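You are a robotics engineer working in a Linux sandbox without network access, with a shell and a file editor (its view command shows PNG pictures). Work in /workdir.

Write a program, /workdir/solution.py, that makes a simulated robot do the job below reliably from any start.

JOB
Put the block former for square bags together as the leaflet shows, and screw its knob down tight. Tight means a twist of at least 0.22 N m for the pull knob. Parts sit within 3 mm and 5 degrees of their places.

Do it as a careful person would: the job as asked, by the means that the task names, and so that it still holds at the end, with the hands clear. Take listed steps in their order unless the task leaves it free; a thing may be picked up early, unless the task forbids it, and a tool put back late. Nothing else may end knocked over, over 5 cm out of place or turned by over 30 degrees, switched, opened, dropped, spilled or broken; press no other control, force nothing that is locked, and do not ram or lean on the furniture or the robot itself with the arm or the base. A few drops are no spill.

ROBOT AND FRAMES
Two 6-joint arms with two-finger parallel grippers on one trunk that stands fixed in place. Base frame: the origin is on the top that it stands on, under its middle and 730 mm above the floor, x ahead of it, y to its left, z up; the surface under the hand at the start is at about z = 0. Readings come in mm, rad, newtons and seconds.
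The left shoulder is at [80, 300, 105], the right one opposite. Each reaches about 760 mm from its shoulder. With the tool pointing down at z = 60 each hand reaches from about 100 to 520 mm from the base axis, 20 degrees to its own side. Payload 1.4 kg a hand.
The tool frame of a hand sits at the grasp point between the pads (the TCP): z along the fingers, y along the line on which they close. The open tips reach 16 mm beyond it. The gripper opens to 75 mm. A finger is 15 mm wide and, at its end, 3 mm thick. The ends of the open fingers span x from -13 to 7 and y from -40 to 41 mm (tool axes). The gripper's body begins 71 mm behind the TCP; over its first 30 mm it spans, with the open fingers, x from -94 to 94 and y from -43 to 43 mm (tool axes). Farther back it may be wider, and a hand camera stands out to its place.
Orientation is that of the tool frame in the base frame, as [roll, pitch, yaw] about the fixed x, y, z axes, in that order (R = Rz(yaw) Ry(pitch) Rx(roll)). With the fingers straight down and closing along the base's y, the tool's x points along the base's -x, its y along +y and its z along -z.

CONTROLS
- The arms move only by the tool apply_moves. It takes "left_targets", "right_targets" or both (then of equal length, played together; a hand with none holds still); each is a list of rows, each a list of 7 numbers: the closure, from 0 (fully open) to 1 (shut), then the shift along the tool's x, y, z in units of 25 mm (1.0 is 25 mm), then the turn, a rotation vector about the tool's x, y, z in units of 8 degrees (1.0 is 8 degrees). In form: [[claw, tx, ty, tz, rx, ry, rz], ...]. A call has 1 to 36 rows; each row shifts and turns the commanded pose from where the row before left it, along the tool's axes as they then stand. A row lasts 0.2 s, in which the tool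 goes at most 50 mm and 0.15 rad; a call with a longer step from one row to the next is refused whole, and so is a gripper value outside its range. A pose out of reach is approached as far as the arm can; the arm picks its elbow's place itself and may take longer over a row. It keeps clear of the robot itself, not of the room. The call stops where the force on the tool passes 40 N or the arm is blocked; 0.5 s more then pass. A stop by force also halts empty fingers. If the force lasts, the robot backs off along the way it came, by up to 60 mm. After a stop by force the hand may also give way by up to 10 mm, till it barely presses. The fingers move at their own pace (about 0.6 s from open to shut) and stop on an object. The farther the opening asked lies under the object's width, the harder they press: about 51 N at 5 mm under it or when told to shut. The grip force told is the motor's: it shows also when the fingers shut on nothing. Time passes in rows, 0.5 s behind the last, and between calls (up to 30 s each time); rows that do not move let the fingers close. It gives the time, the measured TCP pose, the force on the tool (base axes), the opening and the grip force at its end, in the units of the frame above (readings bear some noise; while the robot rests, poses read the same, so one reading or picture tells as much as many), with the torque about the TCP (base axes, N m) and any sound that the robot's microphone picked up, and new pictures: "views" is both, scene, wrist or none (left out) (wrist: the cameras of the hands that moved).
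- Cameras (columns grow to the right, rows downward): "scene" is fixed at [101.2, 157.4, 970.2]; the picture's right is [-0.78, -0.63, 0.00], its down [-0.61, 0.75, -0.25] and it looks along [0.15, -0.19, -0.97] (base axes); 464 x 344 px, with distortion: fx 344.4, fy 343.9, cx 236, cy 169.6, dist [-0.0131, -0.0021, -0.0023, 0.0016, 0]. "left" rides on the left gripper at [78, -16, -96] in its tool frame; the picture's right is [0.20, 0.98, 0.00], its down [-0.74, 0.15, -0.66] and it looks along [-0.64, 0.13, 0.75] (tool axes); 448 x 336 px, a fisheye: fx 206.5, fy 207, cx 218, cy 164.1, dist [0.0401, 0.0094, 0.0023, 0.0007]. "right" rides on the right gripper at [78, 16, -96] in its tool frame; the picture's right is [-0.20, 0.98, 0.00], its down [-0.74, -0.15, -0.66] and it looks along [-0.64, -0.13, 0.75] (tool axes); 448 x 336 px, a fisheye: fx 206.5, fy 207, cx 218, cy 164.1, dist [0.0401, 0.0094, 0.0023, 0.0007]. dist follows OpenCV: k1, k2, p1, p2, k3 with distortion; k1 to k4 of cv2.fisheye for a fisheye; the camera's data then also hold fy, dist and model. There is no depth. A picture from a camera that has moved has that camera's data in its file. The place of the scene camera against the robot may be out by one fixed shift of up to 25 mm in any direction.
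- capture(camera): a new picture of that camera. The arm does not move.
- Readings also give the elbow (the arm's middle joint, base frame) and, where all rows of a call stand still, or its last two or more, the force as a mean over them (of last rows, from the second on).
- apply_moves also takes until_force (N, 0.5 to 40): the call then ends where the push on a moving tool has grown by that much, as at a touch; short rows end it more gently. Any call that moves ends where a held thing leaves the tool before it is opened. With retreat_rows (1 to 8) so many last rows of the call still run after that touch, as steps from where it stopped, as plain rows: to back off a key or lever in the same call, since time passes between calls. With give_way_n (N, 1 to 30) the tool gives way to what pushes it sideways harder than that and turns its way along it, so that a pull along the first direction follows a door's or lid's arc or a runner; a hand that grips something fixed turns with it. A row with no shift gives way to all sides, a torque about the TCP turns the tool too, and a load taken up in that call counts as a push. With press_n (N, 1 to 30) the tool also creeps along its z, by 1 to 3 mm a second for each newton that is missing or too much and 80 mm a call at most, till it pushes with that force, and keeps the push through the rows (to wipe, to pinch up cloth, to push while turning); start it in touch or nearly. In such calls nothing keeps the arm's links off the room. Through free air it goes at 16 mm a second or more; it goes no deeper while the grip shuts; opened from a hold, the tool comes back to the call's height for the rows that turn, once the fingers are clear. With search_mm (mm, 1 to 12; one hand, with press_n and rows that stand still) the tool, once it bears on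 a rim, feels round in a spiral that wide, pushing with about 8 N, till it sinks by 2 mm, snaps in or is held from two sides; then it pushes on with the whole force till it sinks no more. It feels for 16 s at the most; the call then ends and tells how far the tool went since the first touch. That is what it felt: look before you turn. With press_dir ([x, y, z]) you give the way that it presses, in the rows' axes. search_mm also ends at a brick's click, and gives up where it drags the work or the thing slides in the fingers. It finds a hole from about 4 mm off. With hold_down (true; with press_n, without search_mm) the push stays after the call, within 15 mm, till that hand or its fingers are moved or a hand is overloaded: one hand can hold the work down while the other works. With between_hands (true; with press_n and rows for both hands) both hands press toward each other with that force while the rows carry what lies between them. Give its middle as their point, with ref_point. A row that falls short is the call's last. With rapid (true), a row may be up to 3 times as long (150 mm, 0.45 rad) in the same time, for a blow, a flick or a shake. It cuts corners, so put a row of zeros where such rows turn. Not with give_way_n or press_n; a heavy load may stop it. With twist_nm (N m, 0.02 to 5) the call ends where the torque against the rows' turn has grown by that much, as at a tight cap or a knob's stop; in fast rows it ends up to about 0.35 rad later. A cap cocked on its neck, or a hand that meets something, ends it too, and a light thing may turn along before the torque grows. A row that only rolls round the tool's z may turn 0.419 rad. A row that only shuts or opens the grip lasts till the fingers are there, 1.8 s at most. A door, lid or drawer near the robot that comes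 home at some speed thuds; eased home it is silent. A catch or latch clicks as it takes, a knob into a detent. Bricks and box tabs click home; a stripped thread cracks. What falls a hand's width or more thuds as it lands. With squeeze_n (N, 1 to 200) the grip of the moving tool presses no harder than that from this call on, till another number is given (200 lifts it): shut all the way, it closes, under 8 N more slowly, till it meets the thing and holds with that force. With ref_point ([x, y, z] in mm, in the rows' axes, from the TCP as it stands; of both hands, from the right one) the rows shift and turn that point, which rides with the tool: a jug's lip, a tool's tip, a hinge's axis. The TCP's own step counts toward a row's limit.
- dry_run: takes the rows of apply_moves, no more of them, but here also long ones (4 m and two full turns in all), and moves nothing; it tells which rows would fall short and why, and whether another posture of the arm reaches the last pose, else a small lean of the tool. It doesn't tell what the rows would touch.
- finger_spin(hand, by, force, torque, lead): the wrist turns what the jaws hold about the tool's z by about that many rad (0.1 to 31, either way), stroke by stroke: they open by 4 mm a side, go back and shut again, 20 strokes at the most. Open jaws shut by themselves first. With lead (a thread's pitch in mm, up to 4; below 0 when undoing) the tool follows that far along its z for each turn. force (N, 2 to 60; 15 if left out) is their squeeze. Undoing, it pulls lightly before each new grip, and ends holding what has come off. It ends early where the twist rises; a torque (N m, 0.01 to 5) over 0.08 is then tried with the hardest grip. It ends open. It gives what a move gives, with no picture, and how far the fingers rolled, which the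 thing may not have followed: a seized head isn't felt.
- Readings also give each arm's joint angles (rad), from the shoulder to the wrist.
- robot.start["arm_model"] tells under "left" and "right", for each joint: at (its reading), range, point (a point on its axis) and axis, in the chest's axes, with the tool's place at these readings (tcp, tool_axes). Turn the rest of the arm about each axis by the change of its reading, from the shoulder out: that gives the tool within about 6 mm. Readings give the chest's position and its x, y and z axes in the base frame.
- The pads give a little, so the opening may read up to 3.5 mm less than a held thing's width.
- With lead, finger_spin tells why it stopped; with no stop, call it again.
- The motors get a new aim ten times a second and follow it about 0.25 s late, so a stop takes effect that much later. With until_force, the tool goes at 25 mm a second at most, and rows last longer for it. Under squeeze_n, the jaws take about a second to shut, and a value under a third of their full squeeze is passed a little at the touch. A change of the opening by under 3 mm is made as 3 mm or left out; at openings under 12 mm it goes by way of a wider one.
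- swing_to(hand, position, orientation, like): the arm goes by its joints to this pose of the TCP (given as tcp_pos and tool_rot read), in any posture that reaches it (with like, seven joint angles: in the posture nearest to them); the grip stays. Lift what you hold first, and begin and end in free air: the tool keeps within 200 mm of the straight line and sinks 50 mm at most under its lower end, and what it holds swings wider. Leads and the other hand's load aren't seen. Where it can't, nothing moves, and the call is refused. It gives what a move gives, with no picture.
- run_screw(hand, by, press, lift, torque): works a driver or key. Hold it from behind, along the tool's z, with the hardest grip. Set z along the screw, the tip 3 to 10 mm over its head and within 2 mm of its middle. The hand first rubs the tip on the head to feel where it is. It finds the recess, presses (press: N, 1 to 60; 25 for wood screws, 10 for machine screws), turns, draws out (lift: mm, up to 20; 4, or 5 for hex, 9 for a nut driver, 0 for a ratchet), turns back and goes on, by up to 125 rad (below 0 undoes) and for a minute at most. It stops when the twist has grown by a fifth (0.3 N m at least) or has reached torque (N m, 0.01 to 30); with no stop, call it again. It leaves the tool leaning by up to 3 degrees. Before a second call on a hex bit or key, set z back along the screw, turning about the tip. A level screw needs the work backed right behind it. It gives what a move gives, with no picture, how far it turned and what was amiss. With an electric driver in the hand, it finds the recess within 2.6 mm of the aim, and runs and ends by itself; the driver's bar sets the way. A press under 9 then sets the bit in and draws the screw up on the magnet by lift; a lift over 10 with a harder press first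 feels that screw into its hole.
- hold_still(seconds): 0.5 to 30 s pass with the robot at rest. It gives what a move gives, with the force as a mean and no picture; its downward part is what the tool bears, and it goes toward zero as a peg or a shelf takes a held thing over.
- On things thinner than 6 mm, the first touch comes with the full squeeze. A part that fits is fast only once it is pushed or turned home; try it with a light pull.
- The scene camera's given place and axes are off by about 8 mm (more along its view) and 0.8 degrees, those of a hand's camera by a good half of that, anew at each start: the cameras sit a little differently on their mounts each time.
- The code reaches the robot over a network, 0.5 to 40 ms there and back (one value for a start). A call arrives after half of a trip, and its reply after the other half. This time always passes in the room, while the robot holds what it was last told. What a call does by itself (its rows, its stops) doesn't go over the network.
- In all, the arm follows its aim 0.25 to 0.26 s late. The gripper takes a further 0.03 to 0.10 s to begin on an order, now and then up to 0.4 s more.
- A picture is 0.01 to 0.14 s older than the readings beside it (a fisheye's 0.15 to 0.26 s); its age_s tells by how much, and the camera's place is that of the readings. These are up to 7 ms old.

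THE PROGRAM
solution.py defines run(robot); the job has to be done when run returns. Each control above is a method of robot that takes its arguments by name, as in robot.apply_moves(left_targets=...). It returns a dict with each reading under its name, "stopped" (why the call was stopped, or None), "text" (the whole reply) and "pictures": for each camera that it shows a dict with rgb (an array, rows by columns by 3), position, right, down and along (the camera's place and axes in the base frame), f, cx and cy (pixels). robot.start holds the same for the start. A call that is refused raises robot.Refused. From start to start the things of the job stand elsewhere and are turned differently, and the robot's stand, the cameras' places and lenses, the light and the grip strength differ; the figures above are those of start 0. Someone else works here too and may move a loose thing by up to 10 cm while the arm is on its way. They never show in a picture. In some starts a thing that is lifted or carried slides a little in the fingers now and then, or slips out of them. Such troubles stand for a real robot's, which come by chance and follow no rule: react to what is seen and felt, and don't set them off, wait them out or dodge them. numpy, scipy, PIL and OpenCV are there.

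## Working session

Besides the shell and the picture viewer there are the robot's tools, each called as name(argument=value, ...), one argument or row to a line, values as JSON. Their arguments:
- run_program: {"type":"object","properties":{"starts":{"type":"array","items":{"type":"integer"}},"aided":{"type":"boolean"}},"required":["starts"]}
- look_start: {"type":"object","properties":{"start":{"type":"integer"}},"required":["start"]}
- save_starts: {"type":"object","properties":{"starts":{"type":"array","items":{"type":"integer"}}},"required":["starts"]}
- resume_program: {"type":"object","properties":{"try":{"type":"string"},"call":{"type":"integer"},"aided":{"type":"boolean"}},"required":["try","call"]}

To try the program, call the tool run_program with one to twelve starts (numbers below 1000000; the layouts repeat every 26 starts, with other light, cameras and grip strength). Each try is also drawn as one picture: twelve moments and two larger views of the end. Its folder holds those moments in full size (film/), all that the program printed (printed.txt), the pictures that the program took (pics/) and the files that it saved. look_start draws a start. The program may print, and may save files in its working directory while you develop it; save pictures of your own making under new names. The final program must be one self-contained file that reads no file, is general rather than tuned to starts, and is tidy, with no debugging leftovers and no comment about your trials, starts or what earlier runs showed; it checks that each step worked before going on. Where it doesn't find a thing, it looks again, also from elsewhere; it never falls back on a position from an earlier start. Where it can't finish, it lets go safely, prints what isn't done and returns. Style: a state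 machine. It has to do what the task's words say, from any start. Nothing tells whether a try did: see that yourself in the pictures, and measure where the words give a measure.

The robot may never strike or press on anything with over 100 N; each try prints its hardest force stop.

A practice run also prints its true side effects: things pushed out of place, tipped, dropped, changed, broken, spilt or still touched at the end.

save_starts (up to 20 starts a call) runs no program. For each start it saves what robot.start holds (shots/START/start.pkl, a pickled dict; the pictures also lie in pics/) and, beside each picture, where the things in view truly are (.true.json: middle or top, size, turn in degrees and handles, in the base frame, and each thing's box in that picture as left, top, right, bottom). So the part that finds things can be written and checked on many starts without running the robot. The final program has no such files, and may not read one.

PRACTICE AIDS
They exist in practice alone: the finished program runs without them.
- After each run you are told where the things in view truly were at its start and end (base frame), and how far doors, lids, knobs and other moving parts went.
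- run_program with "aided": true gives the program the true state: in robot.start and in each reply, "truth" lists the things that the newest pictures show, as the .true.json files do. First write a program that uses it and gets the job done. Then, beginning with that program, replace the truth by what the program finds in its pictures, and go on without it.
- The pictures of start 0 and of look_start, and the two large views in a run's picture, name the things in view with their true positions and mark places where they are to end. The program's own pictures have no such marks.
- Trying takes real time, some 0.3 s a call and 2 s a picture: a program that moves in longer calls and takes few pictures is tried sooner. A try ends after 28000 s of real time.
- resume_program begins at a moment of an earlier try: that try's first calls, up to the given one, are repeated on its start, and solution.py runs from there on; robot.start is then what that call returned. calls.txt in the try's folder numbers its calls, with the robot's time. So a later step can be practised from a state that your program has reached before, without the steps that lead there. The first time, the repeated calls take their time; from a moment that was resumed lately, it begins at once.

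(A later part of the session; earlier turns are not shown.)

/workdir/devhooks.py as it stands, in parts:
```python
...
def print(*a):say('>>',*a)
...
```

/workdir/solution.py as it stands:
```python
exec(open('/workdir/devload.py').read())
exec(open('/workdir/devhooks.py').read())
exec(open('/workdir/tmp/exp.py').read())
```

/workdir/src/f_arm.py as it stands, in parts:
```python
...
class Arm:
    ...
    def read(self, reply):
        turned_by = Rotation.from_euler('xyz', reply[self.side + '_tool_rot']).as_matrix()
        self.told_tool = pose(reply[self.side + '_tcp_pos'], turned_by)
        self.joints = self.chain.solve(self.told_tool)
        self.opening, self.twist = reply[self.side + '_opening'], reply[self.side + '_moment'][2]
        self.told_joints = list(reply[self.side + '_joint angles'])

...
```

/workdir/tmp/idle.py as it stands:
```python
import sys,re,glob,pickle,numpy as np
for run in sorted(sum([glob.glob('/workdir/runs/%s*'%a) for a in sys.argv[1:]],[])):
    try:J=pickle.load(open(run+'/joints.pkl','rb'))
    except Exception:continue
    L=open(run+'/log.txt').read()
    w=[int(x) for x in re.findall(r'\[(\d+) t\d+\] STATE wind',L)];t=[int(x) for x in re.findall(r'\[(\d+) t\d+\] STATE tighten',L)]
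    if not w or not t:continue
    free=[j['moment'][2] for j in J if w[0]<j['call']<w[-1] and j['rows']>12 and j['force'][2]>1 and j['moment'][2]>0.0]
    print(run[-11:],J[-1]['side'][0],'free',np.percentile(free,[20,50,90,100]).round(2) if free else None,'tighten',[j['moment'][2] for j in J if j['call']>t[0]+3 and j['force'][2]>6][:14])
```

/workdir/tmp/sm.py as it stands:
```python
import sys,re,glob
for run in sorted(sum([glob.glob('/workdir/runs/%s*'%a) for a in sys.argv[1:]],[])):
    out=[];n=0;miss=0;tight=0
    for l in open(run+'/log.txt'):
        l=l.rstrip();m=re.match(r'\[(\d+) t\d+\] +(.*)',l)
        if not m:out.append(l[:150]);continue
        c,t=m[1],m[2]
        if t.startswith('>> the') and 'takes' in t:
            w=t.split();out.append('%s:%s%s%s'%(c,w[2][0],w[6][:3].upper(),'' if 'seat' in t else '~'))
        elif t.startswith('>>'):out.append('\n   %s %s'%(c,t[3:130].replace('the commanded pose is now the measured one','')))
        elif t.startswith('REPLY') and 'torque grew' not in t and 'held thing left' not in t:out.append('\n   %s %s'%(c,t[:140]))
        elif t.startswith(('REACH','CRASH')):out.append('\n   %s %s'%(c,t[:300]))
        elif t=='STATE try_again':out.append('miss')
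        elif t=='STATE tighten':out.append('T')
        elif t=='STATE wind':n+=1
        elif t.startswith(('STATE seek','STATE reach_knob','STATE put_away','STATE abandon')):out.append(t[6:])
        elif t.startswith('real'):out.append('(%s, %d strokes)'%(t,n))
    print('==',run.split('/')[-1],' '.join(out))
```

run_program(
  starts=[71,72,73,74,75,76,77,78,79,80,81,82],
  aided=true,
)

```text
start 71: the program ran to its end; ended at 1288 s after 678 calls; force stops 0; side effects: none; picture: runs/031_start71/film.png
truly, at the start (base frame, mm): former sole middle [319.0, 239.0, 63.0], turned -12.0 degrees; core block middle [461.0, 322.0, 50.0], turned 179.0 degrees; filler block middle [478.0, 178.0, 50.0], turned 82.0 degrees; gusset block middle [697.0, 346.0, 50.0], turned -127.0 degrees; filler block middle [280.0, 119.0, 50.0], turned -51.0 degrees; gusset block middle [368.0, 139.0, 50.0], turned 131.0 degrees; cover plate middle [95.0, 115.0, 6.0], turned 26.0 degrees; pull knob middle [369.0, 525.0, 18.0], turned 68.0 degrees; leaflet middle [622.0, 56.0, 133.0], turned -144.0 degrees
truly, at the end (base frame, mm): former sole middle [210.0, -82.0, 63.0], turned -91.0 degrees; core block middle [210.0, -82.0, 56.0], turned -91.0 degrees; filler block middle [210.0, -47.0, 56.0], turned 89.0 degrees; gusset block middle [209.0, -139.0, 56.0], turned -90.0 degrees; filler block middle [209.0, -117.0, 56.0], turned -91.0 degrees; gusset block middle [210.0, -26.0, 56.0], turned 89.0 degrees; cover plate middle [210.0, -82.0, 112.0], turned -91.0 degrees; pull knob middle [210.0, -82.0, 135.0], turned -75.0 degrees

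start 72: the program ran to its end; ended at 975 s after 524 calls; force stops 0; side effects: none; picture: runs/031_start72/film.png
truly, at the start (base frame, mm): former sole middle [119.0, 73.0, 63.0], turned 102.0 degrees; core block middle [359.0, -10.0, 50.0], turned -132.0 degrees; filler block middle [300.0, 505.0, 50.0], turned 113.0 degrees; gusset block middle [265.0, 322.0, 50.0], turned 134.0 degrees; filler block middle [249.0, -162.0, 50.0], turned -79.0 degrees; gusset block middle [299.0, 124.0, 50.0], turned -101.0 degrees; cover plate middle [62.0, -109.0, 6.0], turned 1.0 degrees; pull knob middle [400.0, 84.0, 18.0], turned -43.0 degrees; leaflet middle [595.0, 115.0, 133.0], turned -94.0 degrees; banded white bag stack middle [610.0, 660.0, 19.0], turned 2.0 degrees
truly, at the end (base frame, mm): former sole middle [216.0, -5.0, 63.0], turned 101.0 degrees; core block middle [216.0, -5.0, 56.0], turned -78.0 degrees; filler block middle [209.0, 29.0, 56.0], turned 102.0 degrees; gusset block middle [205.0, 50.0, 56.0], turned 102.0 degrees; filler block middle [224.0, -39.0, 56.0], turned -78.0 degrees; gusset block middle [228.0, -60.0, 56.0], turned -78.0 degrees; cover plate middle [216.0, -4.0, 112.0], turned 102.0 degrees; pull knob middle [216.0, -5.0, 135.0], turned 144.0 degrees

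start 73: the program ran to its end; ended at 1019 s after 567 calls; force stops 0; side effects: none; picture: runs/031_start73/film.png
truly, at the start (base frame, mm): former sole middle [385.0, 196.0, 63.0], turned -1.0 degrees; core block middle [356.0, -32.0, 50.0], turned 96.0 degrees; filler block middle [155.0, 72.0, 50.0], turned -84.0 degrees; gusset block middle [128.0, -79.0, 50.0], turned -168.0 degrees; filler block middle [469.0, -258.0, 50.0], turned -20.0 degrees; gusset block middle [264.0, -350.0, 50.0], turned 31.0 degrees; cover plate middle [292.0, -147.0, 6.0], turned -32.0 degrees; pull knob middle [301.0, 59.0, 18.0], turned 155.0 degrees; leaflet middle [622.0, -58.0, 133.0], turned -89.0 degrees; banded white bag stack middle [660.0, 510.0, 19.0], turned 2.0 degrees
truly, at the end (base frame, mm): former sole middle [210.0, 40.0, 63.0], turned -87.0 degrees; core block middle [210.0, 40.0, 56.0], turned 93.0 degrees; filler block middle [211.0, 5.0, 56.0], turned -88.0 degrees; gusset block middle [212.0, -17.0, 56.0], turned -88.0 degrees; filler block middle [208.0, 75.0, 56.0], turned 93.0 degrees; gusset block middle [208.0, 96.0, 56.0], turned 92.0 degrees; cover plate middle [210.0, 40.0, 112.0], turned 92.0 degrees; pull knob middle [210.0, 40.0, 135.0], turned 101.0 degrees

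start 74: the program ran to its end; ended at 1071 s after 580 calls; force stops 0; side effects: none; picture: runs/031_start74/film.png
truly, at the start (base frame, mm): former sole middle [135.0, 43.0, 63.0], turned 140.0 degrees; core block middle [376.0, 303.0, 50.0], turned -68.0 degrees; filler block middle [298.0, -42.0, 50.0], turned 118.0 degrees; gusset block middle [396.0, 0.0, 50.0], turned 107.0 degrees; filler block middle [332.0, 172.0, 50.0], turned 31.0 degrees; gusset block middle [457.0, -82.0, 50.0], turned 92.0 degrees; cover plate middle [281.0, -164.0, 6.0], turned -2.0 degrees; pull knob middle [262.0, 84.0, 18.0], turned -111.0 degrees; leaflet middle [639.0, -18.0, 133.0], turned -93.0 degrees; banded white bag stack middle [660.0, 610.0, 19.0], turned 2.0 degrees
truly, at the end (base frame, mm): former sole middle [170.0, 53.0, 63.0], turned 86.0 degrees; core block middle [170.0, 54.0, 56.0], turned -95.0 degrees; filler block middle [174.0, 90.0, 56.0], turned 84.0 degrees; gusset block middle [165.0, -2.0, 56.0], turned -95.0 degrees; filler block middle [167.0, 19.0, 56.0], turned -95.0 degrees; gusset block middle [176.0, 112.0, 56.0], turned 83.0 degrees; cover plate middle [171.0, 54.0, 112.0], turned 85.0 degrees; pull knob middle [170.0, 53.0, 135.0], turned 156.0 degrees

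start 75: the program ran to its end; ended at 992 s after 524 calls; force stops 0; side effects: none; picture: runs/031_start75/film.png
truly, at the start (base frame, mm): former sole middle [457.0, -149.0, 63.0], turned 110.0 degrees; core block middle [449.0, 142.0, 50.0], turned -168.0 degrees; filler block middle [172.0, 187.0, 50.0], turned -126.0 degrees; gusset block middle [368.0, 210.0, 50.0], turned 119.0 degrees; filler block middle [212.0, -174.0, 50.0], turned -119.0 degrees; gusset block middle [357.0, -226.0, 50.0], turned -102.0 degrees; cover plate middle [283.0, -343.0, 6.0], turned -147.0 degrees; pull knob middle [207.0, 126.0, 18.0], turned -90.0 degrees; leaflet middle [660.0, 56.0, 133.0], turned -93.0 degrees; banded white bag stack middle [660.0, 510.0, 19.0], turned 2.0 degrees
truly, at the end (base frame, mm): former sole middle [272.0, -20.0, 63.0], turned 90.0 degrees; core block middle [272.0, -20.0, 56.0], turned 89.0 degrees; filler block middle [273.0, 15.0, 56.0], turned 89.0 degrees; gusset block middle [273.0, 36.0, 56.0], turned 89.0 degrees; filler block middle [272.0, -55.0, 56.0], turned -91.0 degrees; gusset block middle [272.0, -76.0, 56.0], turned -91.0 degrees; cover plate middle [272.0, -20.0, 112.0], turned -91.0 degrees; pull knob middle [272.0, -20.0, 135.0], turned -163.0 degrees

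start 76: the program ran to its end; ended at 1226 s after 676 calls; force stops 0; side effects: none; picture: runs/031_start76/film.png
truly, at the start (base frame, mm): former sole middle [323.0, -29.0, 63.0], turned -76.0 degrees; core block middle [469.0, -213.0, 50.0], turned -29.0 degrees; filler block middle [220.0, 39.0, 50.0], turned -96.0 degrees; gusset block middle [245.0, -137.0, 50.0], turned 11.0 degrees; filler block middle [368.0, -347.0, 50.0], turned -127.0 degrees; gusset block middle [524.0, -354.0, 50.0], turned -59.0 degrees; cover plate middle [523.0, -481.0, 6.0], turned 60.0 degrees; pull knob middle [377.0, -243.0, 18.0], turned 103.0 degrees; banded white bag stack middle [247.0, 474.0, 19.0], turned 47.0 degrees; leaflet middle [699.0, -9.0, 133.0], turned -40.0 degrees
truly, at the end (base frame, mm): former sole middle [329.0, -5.0, 63.0], turned -99.0 degrees; core block middle [329.0, -5.0, 56.0], turned 81.0 degrees; filler block middle [335.0, 29.0, 56.0], turned 81.0 degrees; gusset block middle [321.0, -63.0, 56.0], turned -99.0 degrees; filler block middle [324.0, -41.0, 56.0], turned -98.0 degrees; gusset block middle [338.0, 51.0, 56.0], turned 81.0 degrees; cover plate middle [330.0, -4.0, 112.0], turned 81.0 degrees; pull knob middle [329.0, -5.0, 135.0], turned 33.0 degrees; banded white bag stack middle [247.0, 474.0, 19.0], turned 47.0 degrees

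start 77: the program ran to its end; ended at 1107 s after 599 calls; force stops 0; side effects: none; picture: runs/031_start77/film.png
truly, at the start (base frame, mm): former sole middle [383.0, -16.0, 63.0], turned -166.0 degrees; core block middle [655.0, 75.0, 50.0], turned -142.0 degrees; filler block middle [385.0, 170.0, 50.0], turned 33.0 degrees; gusset block middle [484.0, -149.0, 50.0], turned -69.0 degrees; filler block middle [260.0, -122.0, 50.0], turned 89.0 degrees; gusset block middle [117.0, -81.0, 50.0], turned -176.0 degrees; cover plate middle [245.0, 86.0, 6.0], turned 3.0 degrees; pull knob middle [455.0, 140.0, 18.0], turned 154.0 degrees; leaflet middle [480.0, -334.0, 133.0], turned -177.0 degrees
truly, at the end (base frame, mm): former sole middle [223.0, 44.0, 63.0], turned 88.0 degrees; core block middle [222.0, 45.0, 56.0], turned 88.0 degrees; filler block middle [220.0, 9.0, 56.0], turned -93.0 degrees; gusset block middle [219.0, -13.0, 56.0], turned -92.0 degrees; filler block middle [223.0, 80.0, 56.0], turned 89.0 degrees; gusset block middle [223.0, 101.0, 56.0], turned 89.0 degrees; cover plate middle [222.0, 44.0, 112.0], turned -92.0 degrees; pull knob middle [223.0, 44.0, 135.0], turned 9.0 degrees; leaflet middle [480.0, -334.0, 133.0], turned -177.0 degrees

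start 78: the program ran to its end; ended at 987 s after 531 calls; force stops 0; side effects: none; picture: runs/031_start78/film.png
truly, at the start (base frame, mm): former sole middle [186.0, -58.0, 63.0], turned -83.0 degrees; core block middle [280.0, -177.0, 50.0], turned 150.0 degrees; filler block middle [274.0, 230.0, 50.0], turned 112.0 degrees; gusset block middle [350.0, 202.0, 50.0], turned -175.0 degrees; filler block middle [291.0, -5.0, 50.0], turned 29.0 degrees; gusset block middle [366.0, -283.0, 50.0], turned -76.0 degrees; cover plate middle [475.0, -171.0, 6.0], turned -176.0 degrees; pull knob middle [493.0, 184.0, 18.0], turned 100.0 degrees; banded white bag stack middle [660.0, 510.0, 19.0], turned 2.0 degrees; leaflet middle [661.0, -37.0, 133.0], turned -89.0 degrees
truly, at the end (base frame, mm): former sole middle [171.0, -5.0, 63.0], turned -93.0 degrees; core block middle [171.0, -5.0, 56.0], turned -93.0 degrees; filler block middle [172.0, 30.0, 56.0], turned 87.0 degrees; gusset block middle [173.0, 51.0, 56.0], turned 87.0 degrees; filler block middle [168.0, -40.0, 56.0], turned -93.0 degrees; gusset block middle [168.0, -61.0, 56.0], turned -93.0 degrees; cover plate middle [171.0, -5.0, 112.0], turned -93.0 degrees; pull knob middle [171.0, -5.0, 135.0], turned -111.0 degrees

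start 79: the program ran to its end; ended at 1075 s after 548 calls; force stops 0; side effects: none; picture: runs/031_start79/film.png
truly, at the start (base frame, mm): former sole middle [173.0, 105.0, 63.0], turned 174.0 degrees; core block middle [401.0, 120.0, 50.0], turned 24.0 degrees; filler block middle [403.0, 223.0, 50.0], turned 172.0 degrees; gusset block middle [279.0, -47.0, 50.0], turned 28.0 degrees; filler block middle [319.0, -398.0, 50.0], turned 147.0 degrees; gusset block middle [477.0, -175.0, 50.0], turned -38.0 degrees; cover plate middle [140.0, -147.0, 6.0], turned 70.0 degrees; pull knob middle [174.0, 189.0, 18.0], turned 37.0 degrees; banded white bag stack middle [660.0, 510.0, 19.0], turned 2.0 degrees; leaflet middle [649.0, -30.0, 133.0], turned -91.0 degrees
truly, at the end (base frame, mm): former sole middle [174.0, 47.0, 63.0], turned 86.0 degrees; core block middle [175.0, 48.0, 56.0], turned -94.0 degrees; filler block middle [178.0, 83.0, 56.0], turned 86.0 degrees; gusset block middle [172.0, -9.0, 56.0], turned -94.0 degrees; filler block middle [173.0, 13.0, 56.0], turned -94.0 degrees; gusset block middle [180.0, 104.0, 56.0], turned 86.0 degrees; cover plate middle [175.0, 47.0, 112.0], turned 86.0 degrees; pull knob middle [174.0, 47.0, 135.0], turned -141.0 degrees

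start 80: the program ran to its end; ended at 914 s after 507 calls; force stops 0; side effects: none; picture: runs/031_start80/film.png
truly, at the start (base frame, mm): former sole middle [191.0, 156.0, 63.0], turned -27.0 degrees; core block middle [384.0, 253.0, 50.0], turned 25.0 degrees; filler block middle [411.0, 116.0, 50.0], turned 104.0 degrees; gusset block middle [247.0, 298.0, 50.0], turned -151.0 degrees; gusset block middle [260.0, -285.0, 50.0], turned -116.0 degrees; cover plate middle [359.0, -178.0, 6.0], turned 63.0 degrees; pull knob middle [473.0, 289.0, 18.0], turned 164.0 degrees; leaflet middle [650.0, 63.0, 133.0], turned -84.0 degrees; banded white bag stack middle [660.0, 610.0, 19.0], turned 2.0 degrees
truly, at the end (base frame, mm): former sole middle [236.0, 68.0, 63.0], turned -83.0 degrees; core block middle [237.0, 67.0, 56.0], turned -83.0 degrees; filler block middle [233.0, 102.0, 56.0], turned 97.0 degrees; gusset block middle [231.0, 123.0, 56.0], turned 97.0 degrees; filler block middle [241.0, 32.0, 56.0], turned -83.0 degrees; gusset block middle [244.0, 11.0, 56.0], turned -83.0 degrees; cover plate middle [236.0, 67.0, 112.0], turned 96.0 degrees; pull knob middle [236.0, 68.0, 135.0], turned 78.0 degrees

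start 81: the program ran to its end; ended at 1005 s after 545 calls; force stops 0; side effects: none; picture: runs/031_start81/film.png
truly, at the start (base frame, mm): former sole middle [254.0, 3.0, 63.0], turned -18.0 degrees; core block middle [398.0, -4.0, 50.0], turned -68.0 degrees; filler block middle [342.0, 177.0, 50.0], turned -178.0 degrees; gusset block middle [132.0, 117.0, 50.0], turned 110.0 degrees; filler block middle [465.0, -77.0, 50.0], turned -86.0 degrees; gusset block middle [118.0, -27.0, 50.0], turned 120.0 degrees; cover plate middle [357.0, -166.0, 6.0], turned 167.0 degrees; pull knob middle [363.0, 88.0, 18.0], turned 10.0 degrees; leaflet middle [637.0, 156.0, 133.0], turned -94.0 degrees; banded white bag stack middle [660.0, 610.0, 19.0], turned 2.0 degrees
truly, at the end (base frame, mm): former sole middle [252.0, 1.0, 63.0], turned -84.0 degrees; core block middle [252.0, 1.0, 56.0], turned -84.0 degrees; filler block middle [248.0, 37.0, 56.0], turned 96.0 degrees; gusset block middle [246.0, 58.0, 56.0], turned 96.0 degrees; filler block middle [255.0, -34.0, 56.0], turned -84.0 degrees; gusset block middle [257.0, -56.0, 56.0], turned -84.0 degrees; cover plate middle [251.0, 2.0, 112.0], turned -84.0 degrees; pull knob middle [252.0, 1.0, 135.0], turned -162.0 degrees

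start 82: the program ran to its end; ended at 1095 s after 596 calls; force stops 0; side effects: none; picture: runs/031_start82/film.png
truly, at the start (base frame, mm): former sole middle [307.0, -340.0, 63.0], turned -62.0 degrees; core block middle [557.0, -250.0, 50.0], turned 105.0 degrees; filler block middle [308.0, -59.0, 50.0], turned -49.0 degrees; gusset block middle [279.0, 73.0, 50.0], turned -15.0 degrees; filler block middle [568.0, -370.0, 50.0], turned -119.0 degrees; gusset block middle [371.0, -480.0, 50.0], turned -103.0 degrees; cover plate middle [344.0, -180.0, 6.0], turned -34.0 degrees; pull knob middle [175.0, -6.0, 18.0], turned -175.0 degrees; banded white bag stack middle [247.0, 474.0, 19.0], turned 47.0 degrees; leaflet middle [617.0, 82.0, 133.0], turned -43.0 degrees
truly, at the end (base frame, mm): former sole middle [176.0, -44.0, 63.0], turned 89.0 degrees; core block middle [176.0, -44.0, 56.0], turned -91.0 degrees; filler block middle [177.0, -8.0, 56.0], turned 89.0 degrees; gusset block middle [178.0, 14.0, 56.0], turned 89.0 degrees; filler block middle [175.0, -79.0, 56.0], turned -91.0 degrees; gusset block middle [175.0, -100.0, 56.0], turned -91.0 degrees; cover plate middle [176.0, -44.0, 112.0], turned 89.0 degrees; pull knob middle [176.0, -44.0, 135.0], turned 157.0 degrees; banded white bag stack middle [247.0, 474.0, 19.0], turned 47.0 degrees
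```

```bash
cd /workdir; python3 tmp/sm.py 031 | cut -c1-330; python3 tmp/idle.py 031 | cut -c1-140; grep -c FIND_FORMER runs/031*/log.txt | tr '\n' ' '; grep -h "FIND_FORMER" runs/031*/log.txt | cut -c1-110 | head -40
```

```text
== 031_start71 39:lSOL 63:lCOR 
   81 bring: the former is not seen where it should be put_away 93:rCOR 141:lFIL 191:lFIL 238:lGUS 286:lGUS~ 311:rGUS miss 
   382 the second gusset does not sit right 382:lGUS 411:lCOV 
   422 grasp: the jaws did not shut on the cover as they should 428:lCOV~ 453:rCOV 499:lKNO T 
   678 The former is put together, and its knob is tight with 0.47 N m. (real 1845 s cpu 141, 15 strokes)
== 031_start72 41:lSOL 65:rCOR 117:rFIL 164:lFIL 207:lGUS 254:lGUS 298:rCOV~ 323:rCOV 365:lKNO T 
   524 The former is put together, and its knob is tight with 0.43 N m. (real 1444 s cpu 95, 13 strokes)
== 031_start73 39:lFIL~ 63:lSOL 87:lCOR miss 162:rFIL miss 225:lFIL 268:rGUS miss 329:lGUS 382:rCOV 423:lKNO T 
   567 The former is put together, and its knob is tight with 0.49 N m. (real 1461 s cpu 99, 13 strokes)
== 031_start74 39:rSOL 63:lCOR 122:rFIL 166:lFIL 212:rGUS 260:rGUS~ 284:lGUS 333:rCOV 368:rKNO miss T 
   580 The former is put together, and its knob is tight with 0.49 N m. (real 1595 s cpu 98, 17 strokes)
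== 031_start75 39:rSOL 
   45 grasp: the sole is no longer seen 50:rSOL 74:lCOR 118:lFIL 160:lFIL 210:lGUS miss 275:rGUS 327:rCOV 364:rKNO T 
   524 The former is put together, and its knob is tight with 0.49 N m. (real 1551 s cpu 135, 13 strokes)
== 031_start76 39:lSOL 63:rCOR miss miss miss miss 201:rFIL miss miss miss 287:rFIL~ 311:lFIL 367:rGUS 415:lGUS miss 479:rCOV 519:rKNO T 
   676 The former is put together, and its knob is tight with 0.47 N m. (real 1799 s cpu 101, 13 strokes)
== 031_start77 33:lCOV~ 37:lCOV~ 61:lSOL 85:lCOR~ 109:lCOR 154:rFIL 213:lFIL 260:rGUS~ 285:lGUS 336:lGUS~ 361:lGUS 412:lCOV 452:lKNO T 
   599 The former is put together, and its knob is tight with 0.43 N m. (real 1585 s cpu 108, 13 strokes)
== 031_start78 39:lSOL 63:rCOR 126:lFIL 177:lFIL 223:lGUS 265:rGUS 314:rCOV 352:lKNO T 
   531 The former is put together, and its knob is tight with 0.51 N m. (real 1504 s cpu 97, 16 strokes)
== 031_start79 seek 46:lSOL 71:lCOR 126:rFIL 170:lFIL 227:rGUS 268:lGUS 315:lCOV~ 
   325 REACH ["left hand out of reach, approached as far as the arm can: row 2 (row 2: the arm would meet the robot's body; short by 3.0 mm and 0.0 rad)"] 
   325 grasp: the left arm stopped: out of reach 331:lCOV~ 355:rCOV 390:lKNO T 
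   548 The former is put together, and its knob is tight with 0.48 N m. (real 1585 s cpu 147, 15 strokes)
== 031_start80 39:lSOL 63:lCOR 112:lFIL 153:lFIL 201:rGUS miss 268:lGUS 317:rCOV 353:lKNO T 
   507 The former is put together, and its knob is tight with 0.48 N m. (real 1422 s cpu 91, 13 strokes)
== 031_start81 39:lSOL 63:lCOR 118:rFIL 162:lFIL 205:rGUS 255:rGUS~ 279:lGUS 328:rCOV 368:rKNO 371:rKNO~ 
   395 release: the knob is not seen where it was put 400:rKNO T 
   545 The former is put together, and its knob is tight with 0.51 N m. (real 1448 s cpu 107, 13 strokes)
== 031_start82 39:lKNO~ 63:rSOL 88:rCOR~ 112:rCOR 155:rFIL 198:rFIL miss 259:rGUS 
   274 bring: the right arm stopped: stopped in row 8 (right hand): the held thing left the tool; the commanded pose is now the measur 
   276 the gusset has slipped out of the hand 281:rGUS 329:rGUS~ 354:lGUS 401:rCOV 437:rKNO T 
   596 The former is put together, and its knob is tight with 0.44 N m. (real 1636 s cpu 115, 14 strokes)
031_start71 l free [0.09 0.1  0.13 0.13] tighten [0.4, 0.31, 0.38, 0.5, 0.59]
031_start72 l free [0.11 0.12 0.15 0.15] tighten [0.42, 0.55]
031_start73 l free [0.12 0.12 0.15 0.15] tighten [0.54, 0.61]
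031_start74 r free [0.1  0.12 0.15 0.17] tighten [0.39, 0.44, 0.46, 0.54, 0.61]
031_start75 r free [0.09 0.11 0.14 0.15] tighten [0.41, 0.54, 0.61]
031_start76 r free [0.1  0.12 0.14 0.15] tighten [0.42, 0.48, 0.48, 0.59]
031_start77 l free [0.06 0.08 0.11 0.11] tighten [0.52, 0.55]
031_start78 l free [0.08 0.08 0.11 0.12] tighten [0.32, 0.51, 0.63]
031_start79 l free [0.07 0.09 0.12 0.12] tighten [0.51, 0.6]
031_start80 l free [0.1  0.11 0.13 0.14] tighten [0.48, 0.6]
031_start81 r free [0.07 0.1  0.11 0.11] tighten [0.33, 0.32, 0.42, 0.51, 0.54, 0.63]
031_start82 r free [0.1  0.11 0.14 0.16] tighten [0.39, 0.42, 0.48, 0.56]
runs/031_start71/log.txt:5 runs/031_start72/log.txt:1 runs/031_start73/log.txt:0 runs/031_start74/log.txt:0 runs/031_start75/log.txt:0 runs/031_start76/log.txt:1 runs/031_start77/log.txt:1 runs/031_start78/log.txt:2 runs/031_start79/log.txt:0 runs/031_start80/log.txt:0 runs/031_start81/log.txt:1 runs/031_start82/log.txt:1 [79 t158]   FIND_FORMER False [0. 0. 0. 0. 0. 0.]
[81 t160]   FIND_FORMER False [0. 0. 0. 0. 0. 0.]
[252 t455]   FIND_FORMER False [-1.72 -0.65  0.   -0.01 -0.01 -4.01]
[397 t707]   FIND_FORMER False [0. 0. 0. 0. 0. 0.]
[403 t717]   FIND_FORMER False [0. 0. 0. 0. 0. 0.]
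[120 t230]   FIND_FORMER True [-1.38  0.7  -0.06 -0.    0.01 -4.11]
[174 t315]   FIND_FORMER False [0. 0. 0. 0. 0. 0.]
[403 t700]   FIND_FORMER False [0. 0. 0. 0. 0. 0.]
[269 t468]   FIND_FORMER False [0. 0. 0. 0. 0. 0.]
[272 t473]   FIND_FORMER False [0. 0. 0. 0. 0. 0.]
[406 t701]   FIND_FORMER True [ 0.39  0.09  0.03  0.02 -0.01  1.03]
[255 t442]   FIND_FORMER False [0. 0. 0. 0. 0. 0.]
```

```bash
cd /workdir; cat tmp/ends.py | head -30; for r in runs/031*; do echo $r; grep MISFIT $r/log.txt | tail -1 | cut -c22-330; done; grep MISFIT runs/031_start74/log.txt | cut -c1-300
```

```text
import pickle,glob,sys,numpy as np
NM={'former sole':'sole','core block':'core','filler block':'filler','gusset block':'gusset','cover plate':'cover','pull knob':'knob'}
def rel(truth):
    s=[t for t in truth if t['name']=='former sole']
    if not s:return ''
    s=s[0];a=np.radians(s['yaw']);R=np.array([[np.cos(a),np.sin(a)],[-np.sin(a),np.cos(a)]]);out=[]
    for t in truth:
        if t['name'] in NM and t is not s:
            d=R@(np.array(t['centre'][:2])-s['centre'][:2])
            if abs(d[0])<75 and abs(d[1])<15 and t['centre'][2]>53:out.append((d[0],'%s(%.0f,%.0f,%.0f|%.0f)'%(NM[t['name']][:3],d[0],d[1],t['centre'][2],(t['yaw']-s['yaw']+90)%180-90)))
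    return ' '.join(o[1] for o in sorted(out))
if __name__=='__main__':
  for d in sys.argv[1:]:
    print(d);last=None
    for f in sorted(glob.glob(d+'/look_*.pkl')):
        L=pickle.load(open(f,'rb'))
        if any(p[2] for p in L['parts']):continue
        r=rel(L['truth'] or [])
        if r and r.count('(')!=last:print('  ',f[-7:-4],r);last=r.count('(')
runs/031_start71
ccor[0.0, 0.2, 0.5] ffil[0.4, -0.1, 0.4] sfil[0.4, 0.0, 0.2] fgus[0.8, 0.1, 0.3] sgus[1.0, 0.1, 0.2] ccov[0.4, -0.7, 0.4] kkno[1.3, -1.2, 6.8] | TRUE gus(-56,-1,56|0) fil(-35,-1,56|0) cor(0,0,56|0) cov(0,0,112|0) kno(0,0,135|16) fil(35,-0,56|0) gus(57,-0,56|1)
runs/031_start72
cor[0.1, 1.0, 0.6] ffil[0.3, 1.6, 0.3] sfil[0.5, 1.1, 0.1] sgus[0.8, 0.9, 0.2] fgus[0.4, 0.7, 0.1] ccov[0.3, 0.0, 0.2] kkno[0.1, -0.2, 11.4] | TRUE gus(-56,-1,56|1) fil(-35,-1,56|1) cor(0,0,56|1) kno(0,0,135|43) cov(1,-0,112|1) fil(35,0,56|1) gus(56,0,56|1)
runs/031_start73
ccor[0.3, 0.3, 1.4] sfil[1.3, 0.7, 1.6] ffil[0.7, 0.6, 1.4] sgus[2.1, 0.4, 1.8] fgus[1.2, -0.0, 1.3] ccov[0.7, -0.6, 1.8] kkno[1.7, -1.3, 5.8] | TRUE gus(-56,1,56|-1) fil(-35,-0,56|0) cor(0,0,56|0) cov(0,0,112|-1) kno(0,0,135|8) fil(35,-1,56|-1) gus(57,-1,56|-1)
runs/031_start74
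ccor[0.0, 0.8, 0.3] ffil[0.2, 1.1, 0.1] sfil[0.3, 1.2, 0.2] fgus[0.4, 0.7, 0.4] sgus[0.8, 0.8, 0.4] ccov[0.2, 0.3, 0.5] kkno[0.2, 0.3, 1.9] | TRUE gus(-55,1,56|-1) fil(-34,1,56|-1) kno(0,0,135|70) cor(1,0,56|-1) cov(1,-1,112|-1) fil(37,-1,56|-2) gus(59,-2,56|-3)
runs/031_start75
cor[0.0, 0.8, 0.6] sfil[0.5, 0.8, 0.6] ffil[0.4, 0.4, 0.6] sgus[0.9, 0.4, 0.6] fgus[0.5, 0.2, 0.8] ccov[0.1, -0.0, 0.9] kkno[0.4, -0.6, 1.8] | TRUE gus(-56,-0,56|-1) fil(-35,-0,56|-1) cor(0,0,56|-1) cov(0,0,112|-1) kno(0,0,135|-73) fil(35,-1,56|-1) gus(56,-1,56|-1)
runs/031_start76
ccor[0.1, 0.9, 1.9] ffil[1.1, 0.9, 2.1] sfil[1.1, 1.2, 2.0] sgus[1.8, 0.9, 2.0] fgus[1.8, 0.6, 3.4] ccov[0.6, -0.0, 2.2] kkno[1.1, -0.5, 1.1] | TRUE gus(-57,0,56|0) fil(-35,1,56|0) cov(-1,1,112|0) cor(0,0,56|0) kno(0,0,135|-48) fil(36,1,56|1) gus(59,1,56|0)
runs/031_start77
ccor[0.2, 0.4, 6.2] sfil[3.9, 0.3, 6.0] ffil[4.0, 0.9, 6.7] fgus[6.3, 0.6, 6.7] sgus[5.8, 0.1, 6.1] ccov[0.7, -0.6, 6.1] kkno[1.9, -1.2, 4.0] | TRUE gus(-57,2,56|0) fil(-35,2,56|-1) cov(-0,1,112|0) kno(0,0,135|-79) cor(1,1,56|0) fil(36,1,56|1) gus(57,2,56|1)
runs/031_start78
cor[0.3, 1.5, 0.1] ffil[0.5, 1.5, 0.4] sfil[0.1, 1.9, 0.2] sgus[0.4, 1.6, 0.2] fgus[0.8, 1.3, 0.4] ccov[1.0, 0.2, 0.3] kkno[1.0, 0.3, 8.6] | TRUE gus(-56,-1,56|0) fil(-35,-1,56|0) cor(0,0,56|0) cov(0,0,112|0) kno(0,0,135|-18) fil(35,-1,56|0) gus(56,-0,56|0)
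runs/031_start79
ccor[0.2, 1.4, 0.8] ffil[1.1, 1.7, 0.9] sfil[0.3, 1.8, 0.6] sgus[0.7, 1.4, 0.8] fgus[1.8, 1.5, 1.0] ccov[0.3, 0.5, 0.2] kkno[0.5, -0.2, 10.8] | TRUE gus(-56,-2,56|0) fil(-34,-1,56|0) kno(0,0,135|-47) cov(0,-1,112|0) cor(1,-1,56|0) fil(36,-1,56|0) gus(57,-2,56|0)
runs/031_start80
cor[0.6, 0.5, 0.7] sfil[1.2, 0.0, 1.5] ffil[0.6, 0.6, 0.5] fgus[0.2, 0.4, 0.4] sgus[2.0, -0.2, 3.0] ccov[0.6, -0.3, 1.0] kkno[0.6, -0.1, 8.9] | TRUE gus(-55,2,56|0) fil(-34,1,56|0) kno(0,0,135|-19) cov(1,-0,112|-1) cor(1,1,56|0) fil(36,1,56|0) gus(58,1,56|0)
runs/031_start81
ccor[0.2, 0.9, 1.5] ffil[1.2, 1.1, 0.9] sfil[1.0, 1.1, 1.3] sgus[1.6, 0.8, 1.0] fgus[1.7, 0.7, 0.5] ccov[0.5, 0.4, 0.6] kkno[0.6, -0.1, 11.0] | TRUE gus(-57,-0,56|0) fil(-36,-0,56|0) cov(-1,-1,112|0) cor(0,0,56|0) kno(0,0,135|-78) fil(35,-1,56|0) gus(57,-1,56|0)
runs/031_start82
ccor[0.1, 0.0, 1.6] ffil[1.2, 0.9, 2.0] sfil[1.0, 0.2, 1.6] fgus[2.1, 0.8, 2.3] sgus[1.7, -0.2, 1.6] ccov[0.2, -0.9, 1.5] kkno[0.6, -1.1, 6.5] | TRUE gus(-56,0,56|0) fil(-35,0,56|0) cor(0,0,56|0) cov(0,0,112|0) kno(0,0,135|68) fil(36,-0,56|0) gus(58,-1,56|0)
[63 t130]   MISFIT  | TRUE 
[122 t230]   MISFIT ccor[0.4, 1.1, 0.7] | TRUE cor(1,0,56|0)
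[166 t303]   MISFIT ccor[0.2, 0.8, 0.4] ffil[0.4, 1.1, 0.4] | TRUE cor(1,-1,56|0) fil(36,-1,56|0)
[212 t376]   MISFIT ccor[0.2, 0.8, 1.0] ffil[0.7, 1.0, 1.2] sfil[0.8, 0.8, 0.3] | TRUE fil(-35,-0,56|0) cor(1,0,56|-1) fil(36,-1,56|-1)
[260 t458]   MISFIT ccor[0.2, 0.9, 0.1] ffil[0.3, 1.2, 0.3] sfil[0.4, 0.8, 0.2] fgus[0.3, 0.5, 0.2] | TRUE fil(-35,-0,56|0) cor(1,0,56|-1) fil(36,-1,56|-1) gus(58,-1,56|-1)
[284 t496]   MISFIT ccor[0.1, 0.8, 0.5] ffil[0.9, 1.0, 1.3] sfil[0.4, 0.7, 0.3] fgus[1.1, 0.5, 0.5] | TRUE fil(-35,-0,56|0) cor(1,0,56|-1) fil(36,-1,56|-1) gus(58,-1,56|-1)
[328 t567]   MISFIT ccor[0.0, 0.8, 0.8] ffil[0.5, 0.9, 0.2] sfil[0.8, 0.9, 0.6] fgus[0.6, 0.4, 0.2] sgus[1.2, 0.2, 0.3] | TRUE gus(-56,2,56|0) fil(-34,1,56|-1) cor(1,0,56|-1) fil(36,-1,56|-1) gus(58,-1,56|-1)
[333 t583]   MISFIT ccor[0.6, 0.8, 0.6] ffil[1.0, 0.9, 0.2] sfil[1.1, 0.9, 0.5] fgus[1.5, 0.3, 0.5] sgus[1.4, 0.3, 0.3] | TRUE gus(-56,2,56|0) fil(-34,1,56|-1) cor(1,0,56|-1) fil(36,-1,56|-1) gus(58,-1,56|-1)
[368 t639]   MISFIT ccor[0.2, 0.8, 0.9] ffil[0.3, 0.9, 0.8] sfil[1.1, 0.9, 0.6] fgus[0.5, 0.4, 0.8] sgus[1.8, 0.4, 0.2] ccov[0.3, -0.2, 0.1] | TRUE gus(-56,2,56|0) fil(-34,1,56|-1) cor(1,0,56|-1) cov(1,0,112|0) fil(36,-1,56|-1) gus(58,-1,56|-1)
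[579 t1065]   MISFIT ccor[0.0, 0.8, 0.3] ffil[0.2, 1.1, 0.1] sfil[0.3, 1.2, 0.2] fgus[0.4, 0.7, 0.4] sgus[0.8, 0.8, 0.4] ccov[0.2, 0.3, 0.5] kkno[0.2, 0.3, 1.9] | TRUE gus(-55,1,56|-1) fil(-34,1,56|-1) kno(0,0,135|70) cor(1,0,56|-1) cov(1,-1,112|-1) fil(37,-1,56|-2) gus(59,-2,56|-3)
```

```bash
cd /workdir; ls start0 start0/pics shots/0 shots/0/pics | head -40; python3 - <<'EOF'
import json,glob
f=glob.glob('/workdir/shots/0/**/*.true.json',recursive=True)[0];print(json.dumps(json.load(open(f)))[:900])
EOF
cat > tmp/gaps.py <<'EOF'
import sys,glob,pickle,numpy as np
exec(open('/workdir/tmp/ends.py').read().split("if __name__")[0])
out=[]
for run in sorted(sum([glob.glob('/workdir/runs/%s*'%a) for a in sys.argv[1:]],[])):
    rows=[]
    for f in sorted(glob.glob(run+'/look_*.pkl'))[-14:]:
        T=pickle.load(open(f,'rb'))['truth'] or []
        s=[t for t in T if t['name']=='former sole']
        if not s:continue
        s=s[0];a=np.radians(s['yaw']);R=np.array([[np.cos(a),np.sin(a)],[-np.sin(a),np.cos(a)]])
        P=sorted([(*(R@(np.array(t['centre'][:2])-s['centre'][:2])),(t['yaw']-s['yaw']+90)%180-90) for t in T if 'block' in t['name']])
        if len(P)==5:rows.append(P)
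    if rows:
        m=np.mean(rows[-5:],0);out.append(m)
        print(run[-2:],'x',(m[:,0]-[-56.5,-35.5,0,35.5,56.5]).round(1),'y',m[:,1].round(1),'yaw',m[:,2].round(1),'worst %.1f'%np.hypot(m[:,0]-[-56.5,-35.5,0,35.5,56.5],m[:,1]).max())
o=np.array(out);print('gaps',np.percentile(np.diff(o[:,:,0],axis=1),[0,10,50,90,100],axis=0).round(1))
EOF
python3 tmp/gaps.py 028 031
```

```text
shots/0:
pics
start.pkl

shots/0/pics:
000_left.json
000_left.png
000_left.true.json
000_right.json
000_right.png
000_right.true.json
000_scene.json
000_scene.png
000_scene.true.json

start0:
pics

start0/pics:
000_left.json
000_left.png
000_right.json
000_right.png
000_scene.json
000_scene.png
{"time_s": 0.0, "things": [{"name": "former sole", "centre": [186.0, -58.0, 63.0], "size": [139.0, 50.0, 125.0], "yaw": -83.0, "tilt": 0, "foot_top_z": [0.0, 125.0], "box": [237, 155, 275, 204]}, {"name": "core block", "centre": [280.0, -177.0, 50.0], "size": [54.0, 50.0, 100.0], "yaw": 150.0, "tilt": 0, "foot_top_z": [0.0, 100.0], "box": [246, 108, 269, 139]}, {"name": "filler block", "centre": [274.0, 230.0, 50.0], "size": [32.0, 50.0, 100.0], "yaw": 112.0, "tilt": 0, "foot_top_z": [0.0, 100.0], "box": [151, 227, 178, 245]}, {"name": "gusset block", "centre": [350.0, 202.0, 50.0], "size": [26.0, 50.0, 100.0], "yaw": -175.0, "tilt": 0, "foot_top_z": [0.0, 100.0], "box": [136, 198, 163, 223]}, {"name": "filler block", "centre": [291.0, -5.0, 50.0], "size": [32.0, 50.0, 100.0], "yaw": 29.0, "tilt": 0, "foot_top_z": [0.0, 100.0], "box": [208, 153, 223, 180]}, {"name": "gusset block", "cent
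54 x [-0.9 -0.7 -0.4 -1.  -1.3] y [ 0.8  1.1  0.6 -0.  -0.6] yaw [ 0.6  0.4 -0.6 -0.8 -0.8] worst 1.4
56 x [-0.1  1.   0.6  0.5  1.9] y [ 1.3  0.8  0.1 -0.3 -0.7] yaw [-1.  -1.4 -1.2 -0.4  0.2] worst 2.0
57 x [-0.4  0.1  0.   0.1  0.9] y [ 0.8 -0.2 -0.4 -0.2  0. ] yaw [-0.6 -0.6  0.   0.  -0.6] worst 0.9
59 x [ 0.1  0.4  0.1 -0.2 -0.2] y [0.3 0.4 0.2 1.5 1.9] yaw [0.6 0.6 0.8 0.8 1. ] worst 2.0
60 x [0.5 0.5 0.8 0.5 0.7] y [-0.3 -0.5  0.   0.5  0.6] yaw [-0.6 -0.6  0.4 -0.2 -0.6] worst 0.9
61 x [-0.9 -0.2 -0.1 -0.7 -0.8] y [1.1 0.6 0.6 0.1 0.2] yaw [-1. -1. -1. -1. -1.] worst 1.4
62 x [-1.6 -1.  -0.4 -0.7 -0. ] y [-0.3  0.2 -0.1 -0.7 -1. ] yaw [0.2 1.  0.  0.  1. ] worst 1.6
63 x [0.9 1.  0.3 0.8 1.3] y [1.8 1.1 0.4 0.2 0.4] yaw [-0.4 -0.4 -0.4  0.4 -0.4] worst 2.0
65 x [1.1 1.2 0.6 0.6 0.9] y [ 1.1  0.6  0.  -0.7 -1.2] yaw [-0.2 -0.2 -0.4 -1.  -1. ] worst 1.6
66 x [ 0.4  0.9  0.2 -0.2 -0. ] y [-6.6 -7.3 -6.3 -6.3 -6. ] yaw [0. 0. 0. 0. 0.] worst 7.3
68 x [-0.2  0.4 -0.  -0.2  0.5] y [1.  1.  0.4 0.4 0.4] yaw [ 0.  -1.  -0.6 -0.8 -1. ] worst 1.0
70 x [1.3 1.2 0.9 1.3 3. ] y [0.4 0.9 0.5 1.  1.3] yaw [0.2 0.2 0.2 0.6 0.6] worst 3.3
71 x [ 0.7  0.7  0.2 -0.3  0.1] y [-0.2 -0.1 -0.  -0.3 -0.8] yaw [0.  0.  0.  0.  0.2] worst 0.8
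72 x [-0.1  0.4  0.  -0.6 -0.9] y [-1.3 -1.2  0.   0.2  0.5] yaw [0.8 1.  1.  1.  1. ] worst 1.3
73 x [ 0.6  0.8  0.4 -0.1  0.4] y [ 0.2 -0.2 -0.1 -0.5 -0.1] yaw [-0.2  0.   0.  -0.2 -0.4] worst 0.8
74 x [1.1 1.2 0.6 1.3 2.2] y [ 1.3  0.6  0.  -1.  -1.9] yaw [-1. -1. -1. -2. -3.] worst 2.9
75 x [ 0.1  0.3 -0.2 -0.5 -0.5] y [-0.2 -0.6 -0.2 -0.4 -0.2] yaw [-0.6 -0.2 -0.2 -0.2 -0.2] worst 0.7
76 x [-0.1  1.   0.4  1.1  2.2] y [0.5 0.4 0.4 0.9 0.9] yaw [-0.2  0.   0.   0.8 -0.2] worst 2.4
77 x [-0.6  0.8  0.7  0.4  0.8] y [1.1 1.4 0.9 0.9 1.2] yaw [ 0.4 -0.6  0.   0.4  1. ] worst 1.6
78 x [ 0.9  0.9  0.4 -0.  -0. ] y [-0.7 -0.7 -0.4 -1.  -0.8] yaw [ 0.   0.   0.   0.  -0.2] worst 1.1
79 x [0.5 1.1 0.6 0.4 0.6] y [-1.7 -1.1 -0.6 -1.  -1.4] yaw [0.2 0.2 0.2 0.2 0.2] worst 1.8
80 x [0.6 0.9 0.5 0.1 0.3] y [1.4 1.3 0.5 0.5 1.1] yaw [0.8 0.  0.  0.  0. ] worst 1.6
81 x [-0.4 -0.1  0.4  0.1  1.3] y [ 0.9  0.5  0.3 -0.5 -0.5] yaw [-0.6 -0.2 -0.6 -0.6 -0.6] worst 1.4
82 x [0.6 0.7 0.2 0.7 1.8] y [ 0.1  0.3  0.  -0.4 -0.8] yaw [0.  0.  0.  0.  0.2] worst 1.9
gaps [[20.9 34.8 34.9 20.7]
 [21.  34.9 35.  20.9]
 [21.3 35.1 35.2 21.4]
 [22.  35.8 36.  22.2]
 [22.3 36.1 36.2 22.7]]
```

```bash
cd /workdir && ls && wc -l src/*.py && cat tmp/build.py && cat tmp/gaps.py
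```

```text
__pycache__
cam.py
dev.py
devhooks.py
devload.py
kin.py
kinfit.py
kinfit2.py
meas.py
meas2.py
mont.py
pics
runs
shapes_dev.py
shots
solution.py
src
start0
t_kin.py
tmp
tri.py
    91 src/a_geometry.py
   259 src/b_shapes.py
    97 src/c_kinematics.py
   227 src/d_vision.py
    39 src/e_belief.py
   242 src/f_arm.py
   525 src/g_scene.py
   105 src/h_room.py
   250 src/i_planner.py
   551 src/j_job.py
  2386 total
import glob
HEAD = '''"""Puts the block former for square bags together and screws its pull knob down tight.

The hand cameras find the parts by colour and fix their poses by fitting their edges. One Kalman
filter holds these poses together with the arms' own errors. A state machine (class Job) then fits
the parts in the leaflet's order: sole, core, fillers, gussets, cover and knob.
"""
'''
text = HEAD + '\n\n\n'.join(open(f).read().strip('\n') for f in sorted(glob.glob('/workdir/src/*.py'))) + '\n'
open('/workdir/solution.py', 'w').write(text)
compile(text, 'solution.py', 'exec')
print(len(text.split('\n')), 'lines, longest', max(map(len, text.split('\n'))))
import sys,glob,pickle,numpy as np
exec(open('/workdir/tmp/ends.py').read().split("if __name__")[0])
out=[]
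for run in sorted(sum([glob.glob('/workdir/runs/%s*'%a) for a in sys.argv[1:]],[])):
    rows=[]
    for f in sorted(glob.glob(run+'/look_*.pkl'))[-14:]:
        T=pickle.load(open(f,'rb'))['truth'] or []
        s=[t for t in T if t['name']=='former sole']
        if not s:continue
        s=s[0];a=np.radians(s['yaw']);R=np.array([[np.cos(a),np.sin(a)],[-np.sin(a),np.cos(a)]])
        P=sorted([(*(R@(np.array(t['centre'][:2])-s['centre'][:2])),(t['yaw']-s['yaw']+90)%180-90) for t in T if 'block' in t['name']])
        if len(P)==5:rows.append(P)
    if rows:
        m=np.mean(rows[-5:],0);out.append(m)
        print(run[-2:],'x',(m[:,0]-[-56.5,-35.5,0,35.5,56.5]).round(1),'y',m[:,1].round(1),'yaw',m[:,2].round(1),'worst %.1f'%np.hypot(m[:,0]-[-56.5,-35.5,0,35.5,56.5],m[:,1]).max())
o=np.array(out);print('gaps',np.percentile(np.diff(o[:,:,0],axis=1),[0,10,50,90,100],axis=0).round(1))
```

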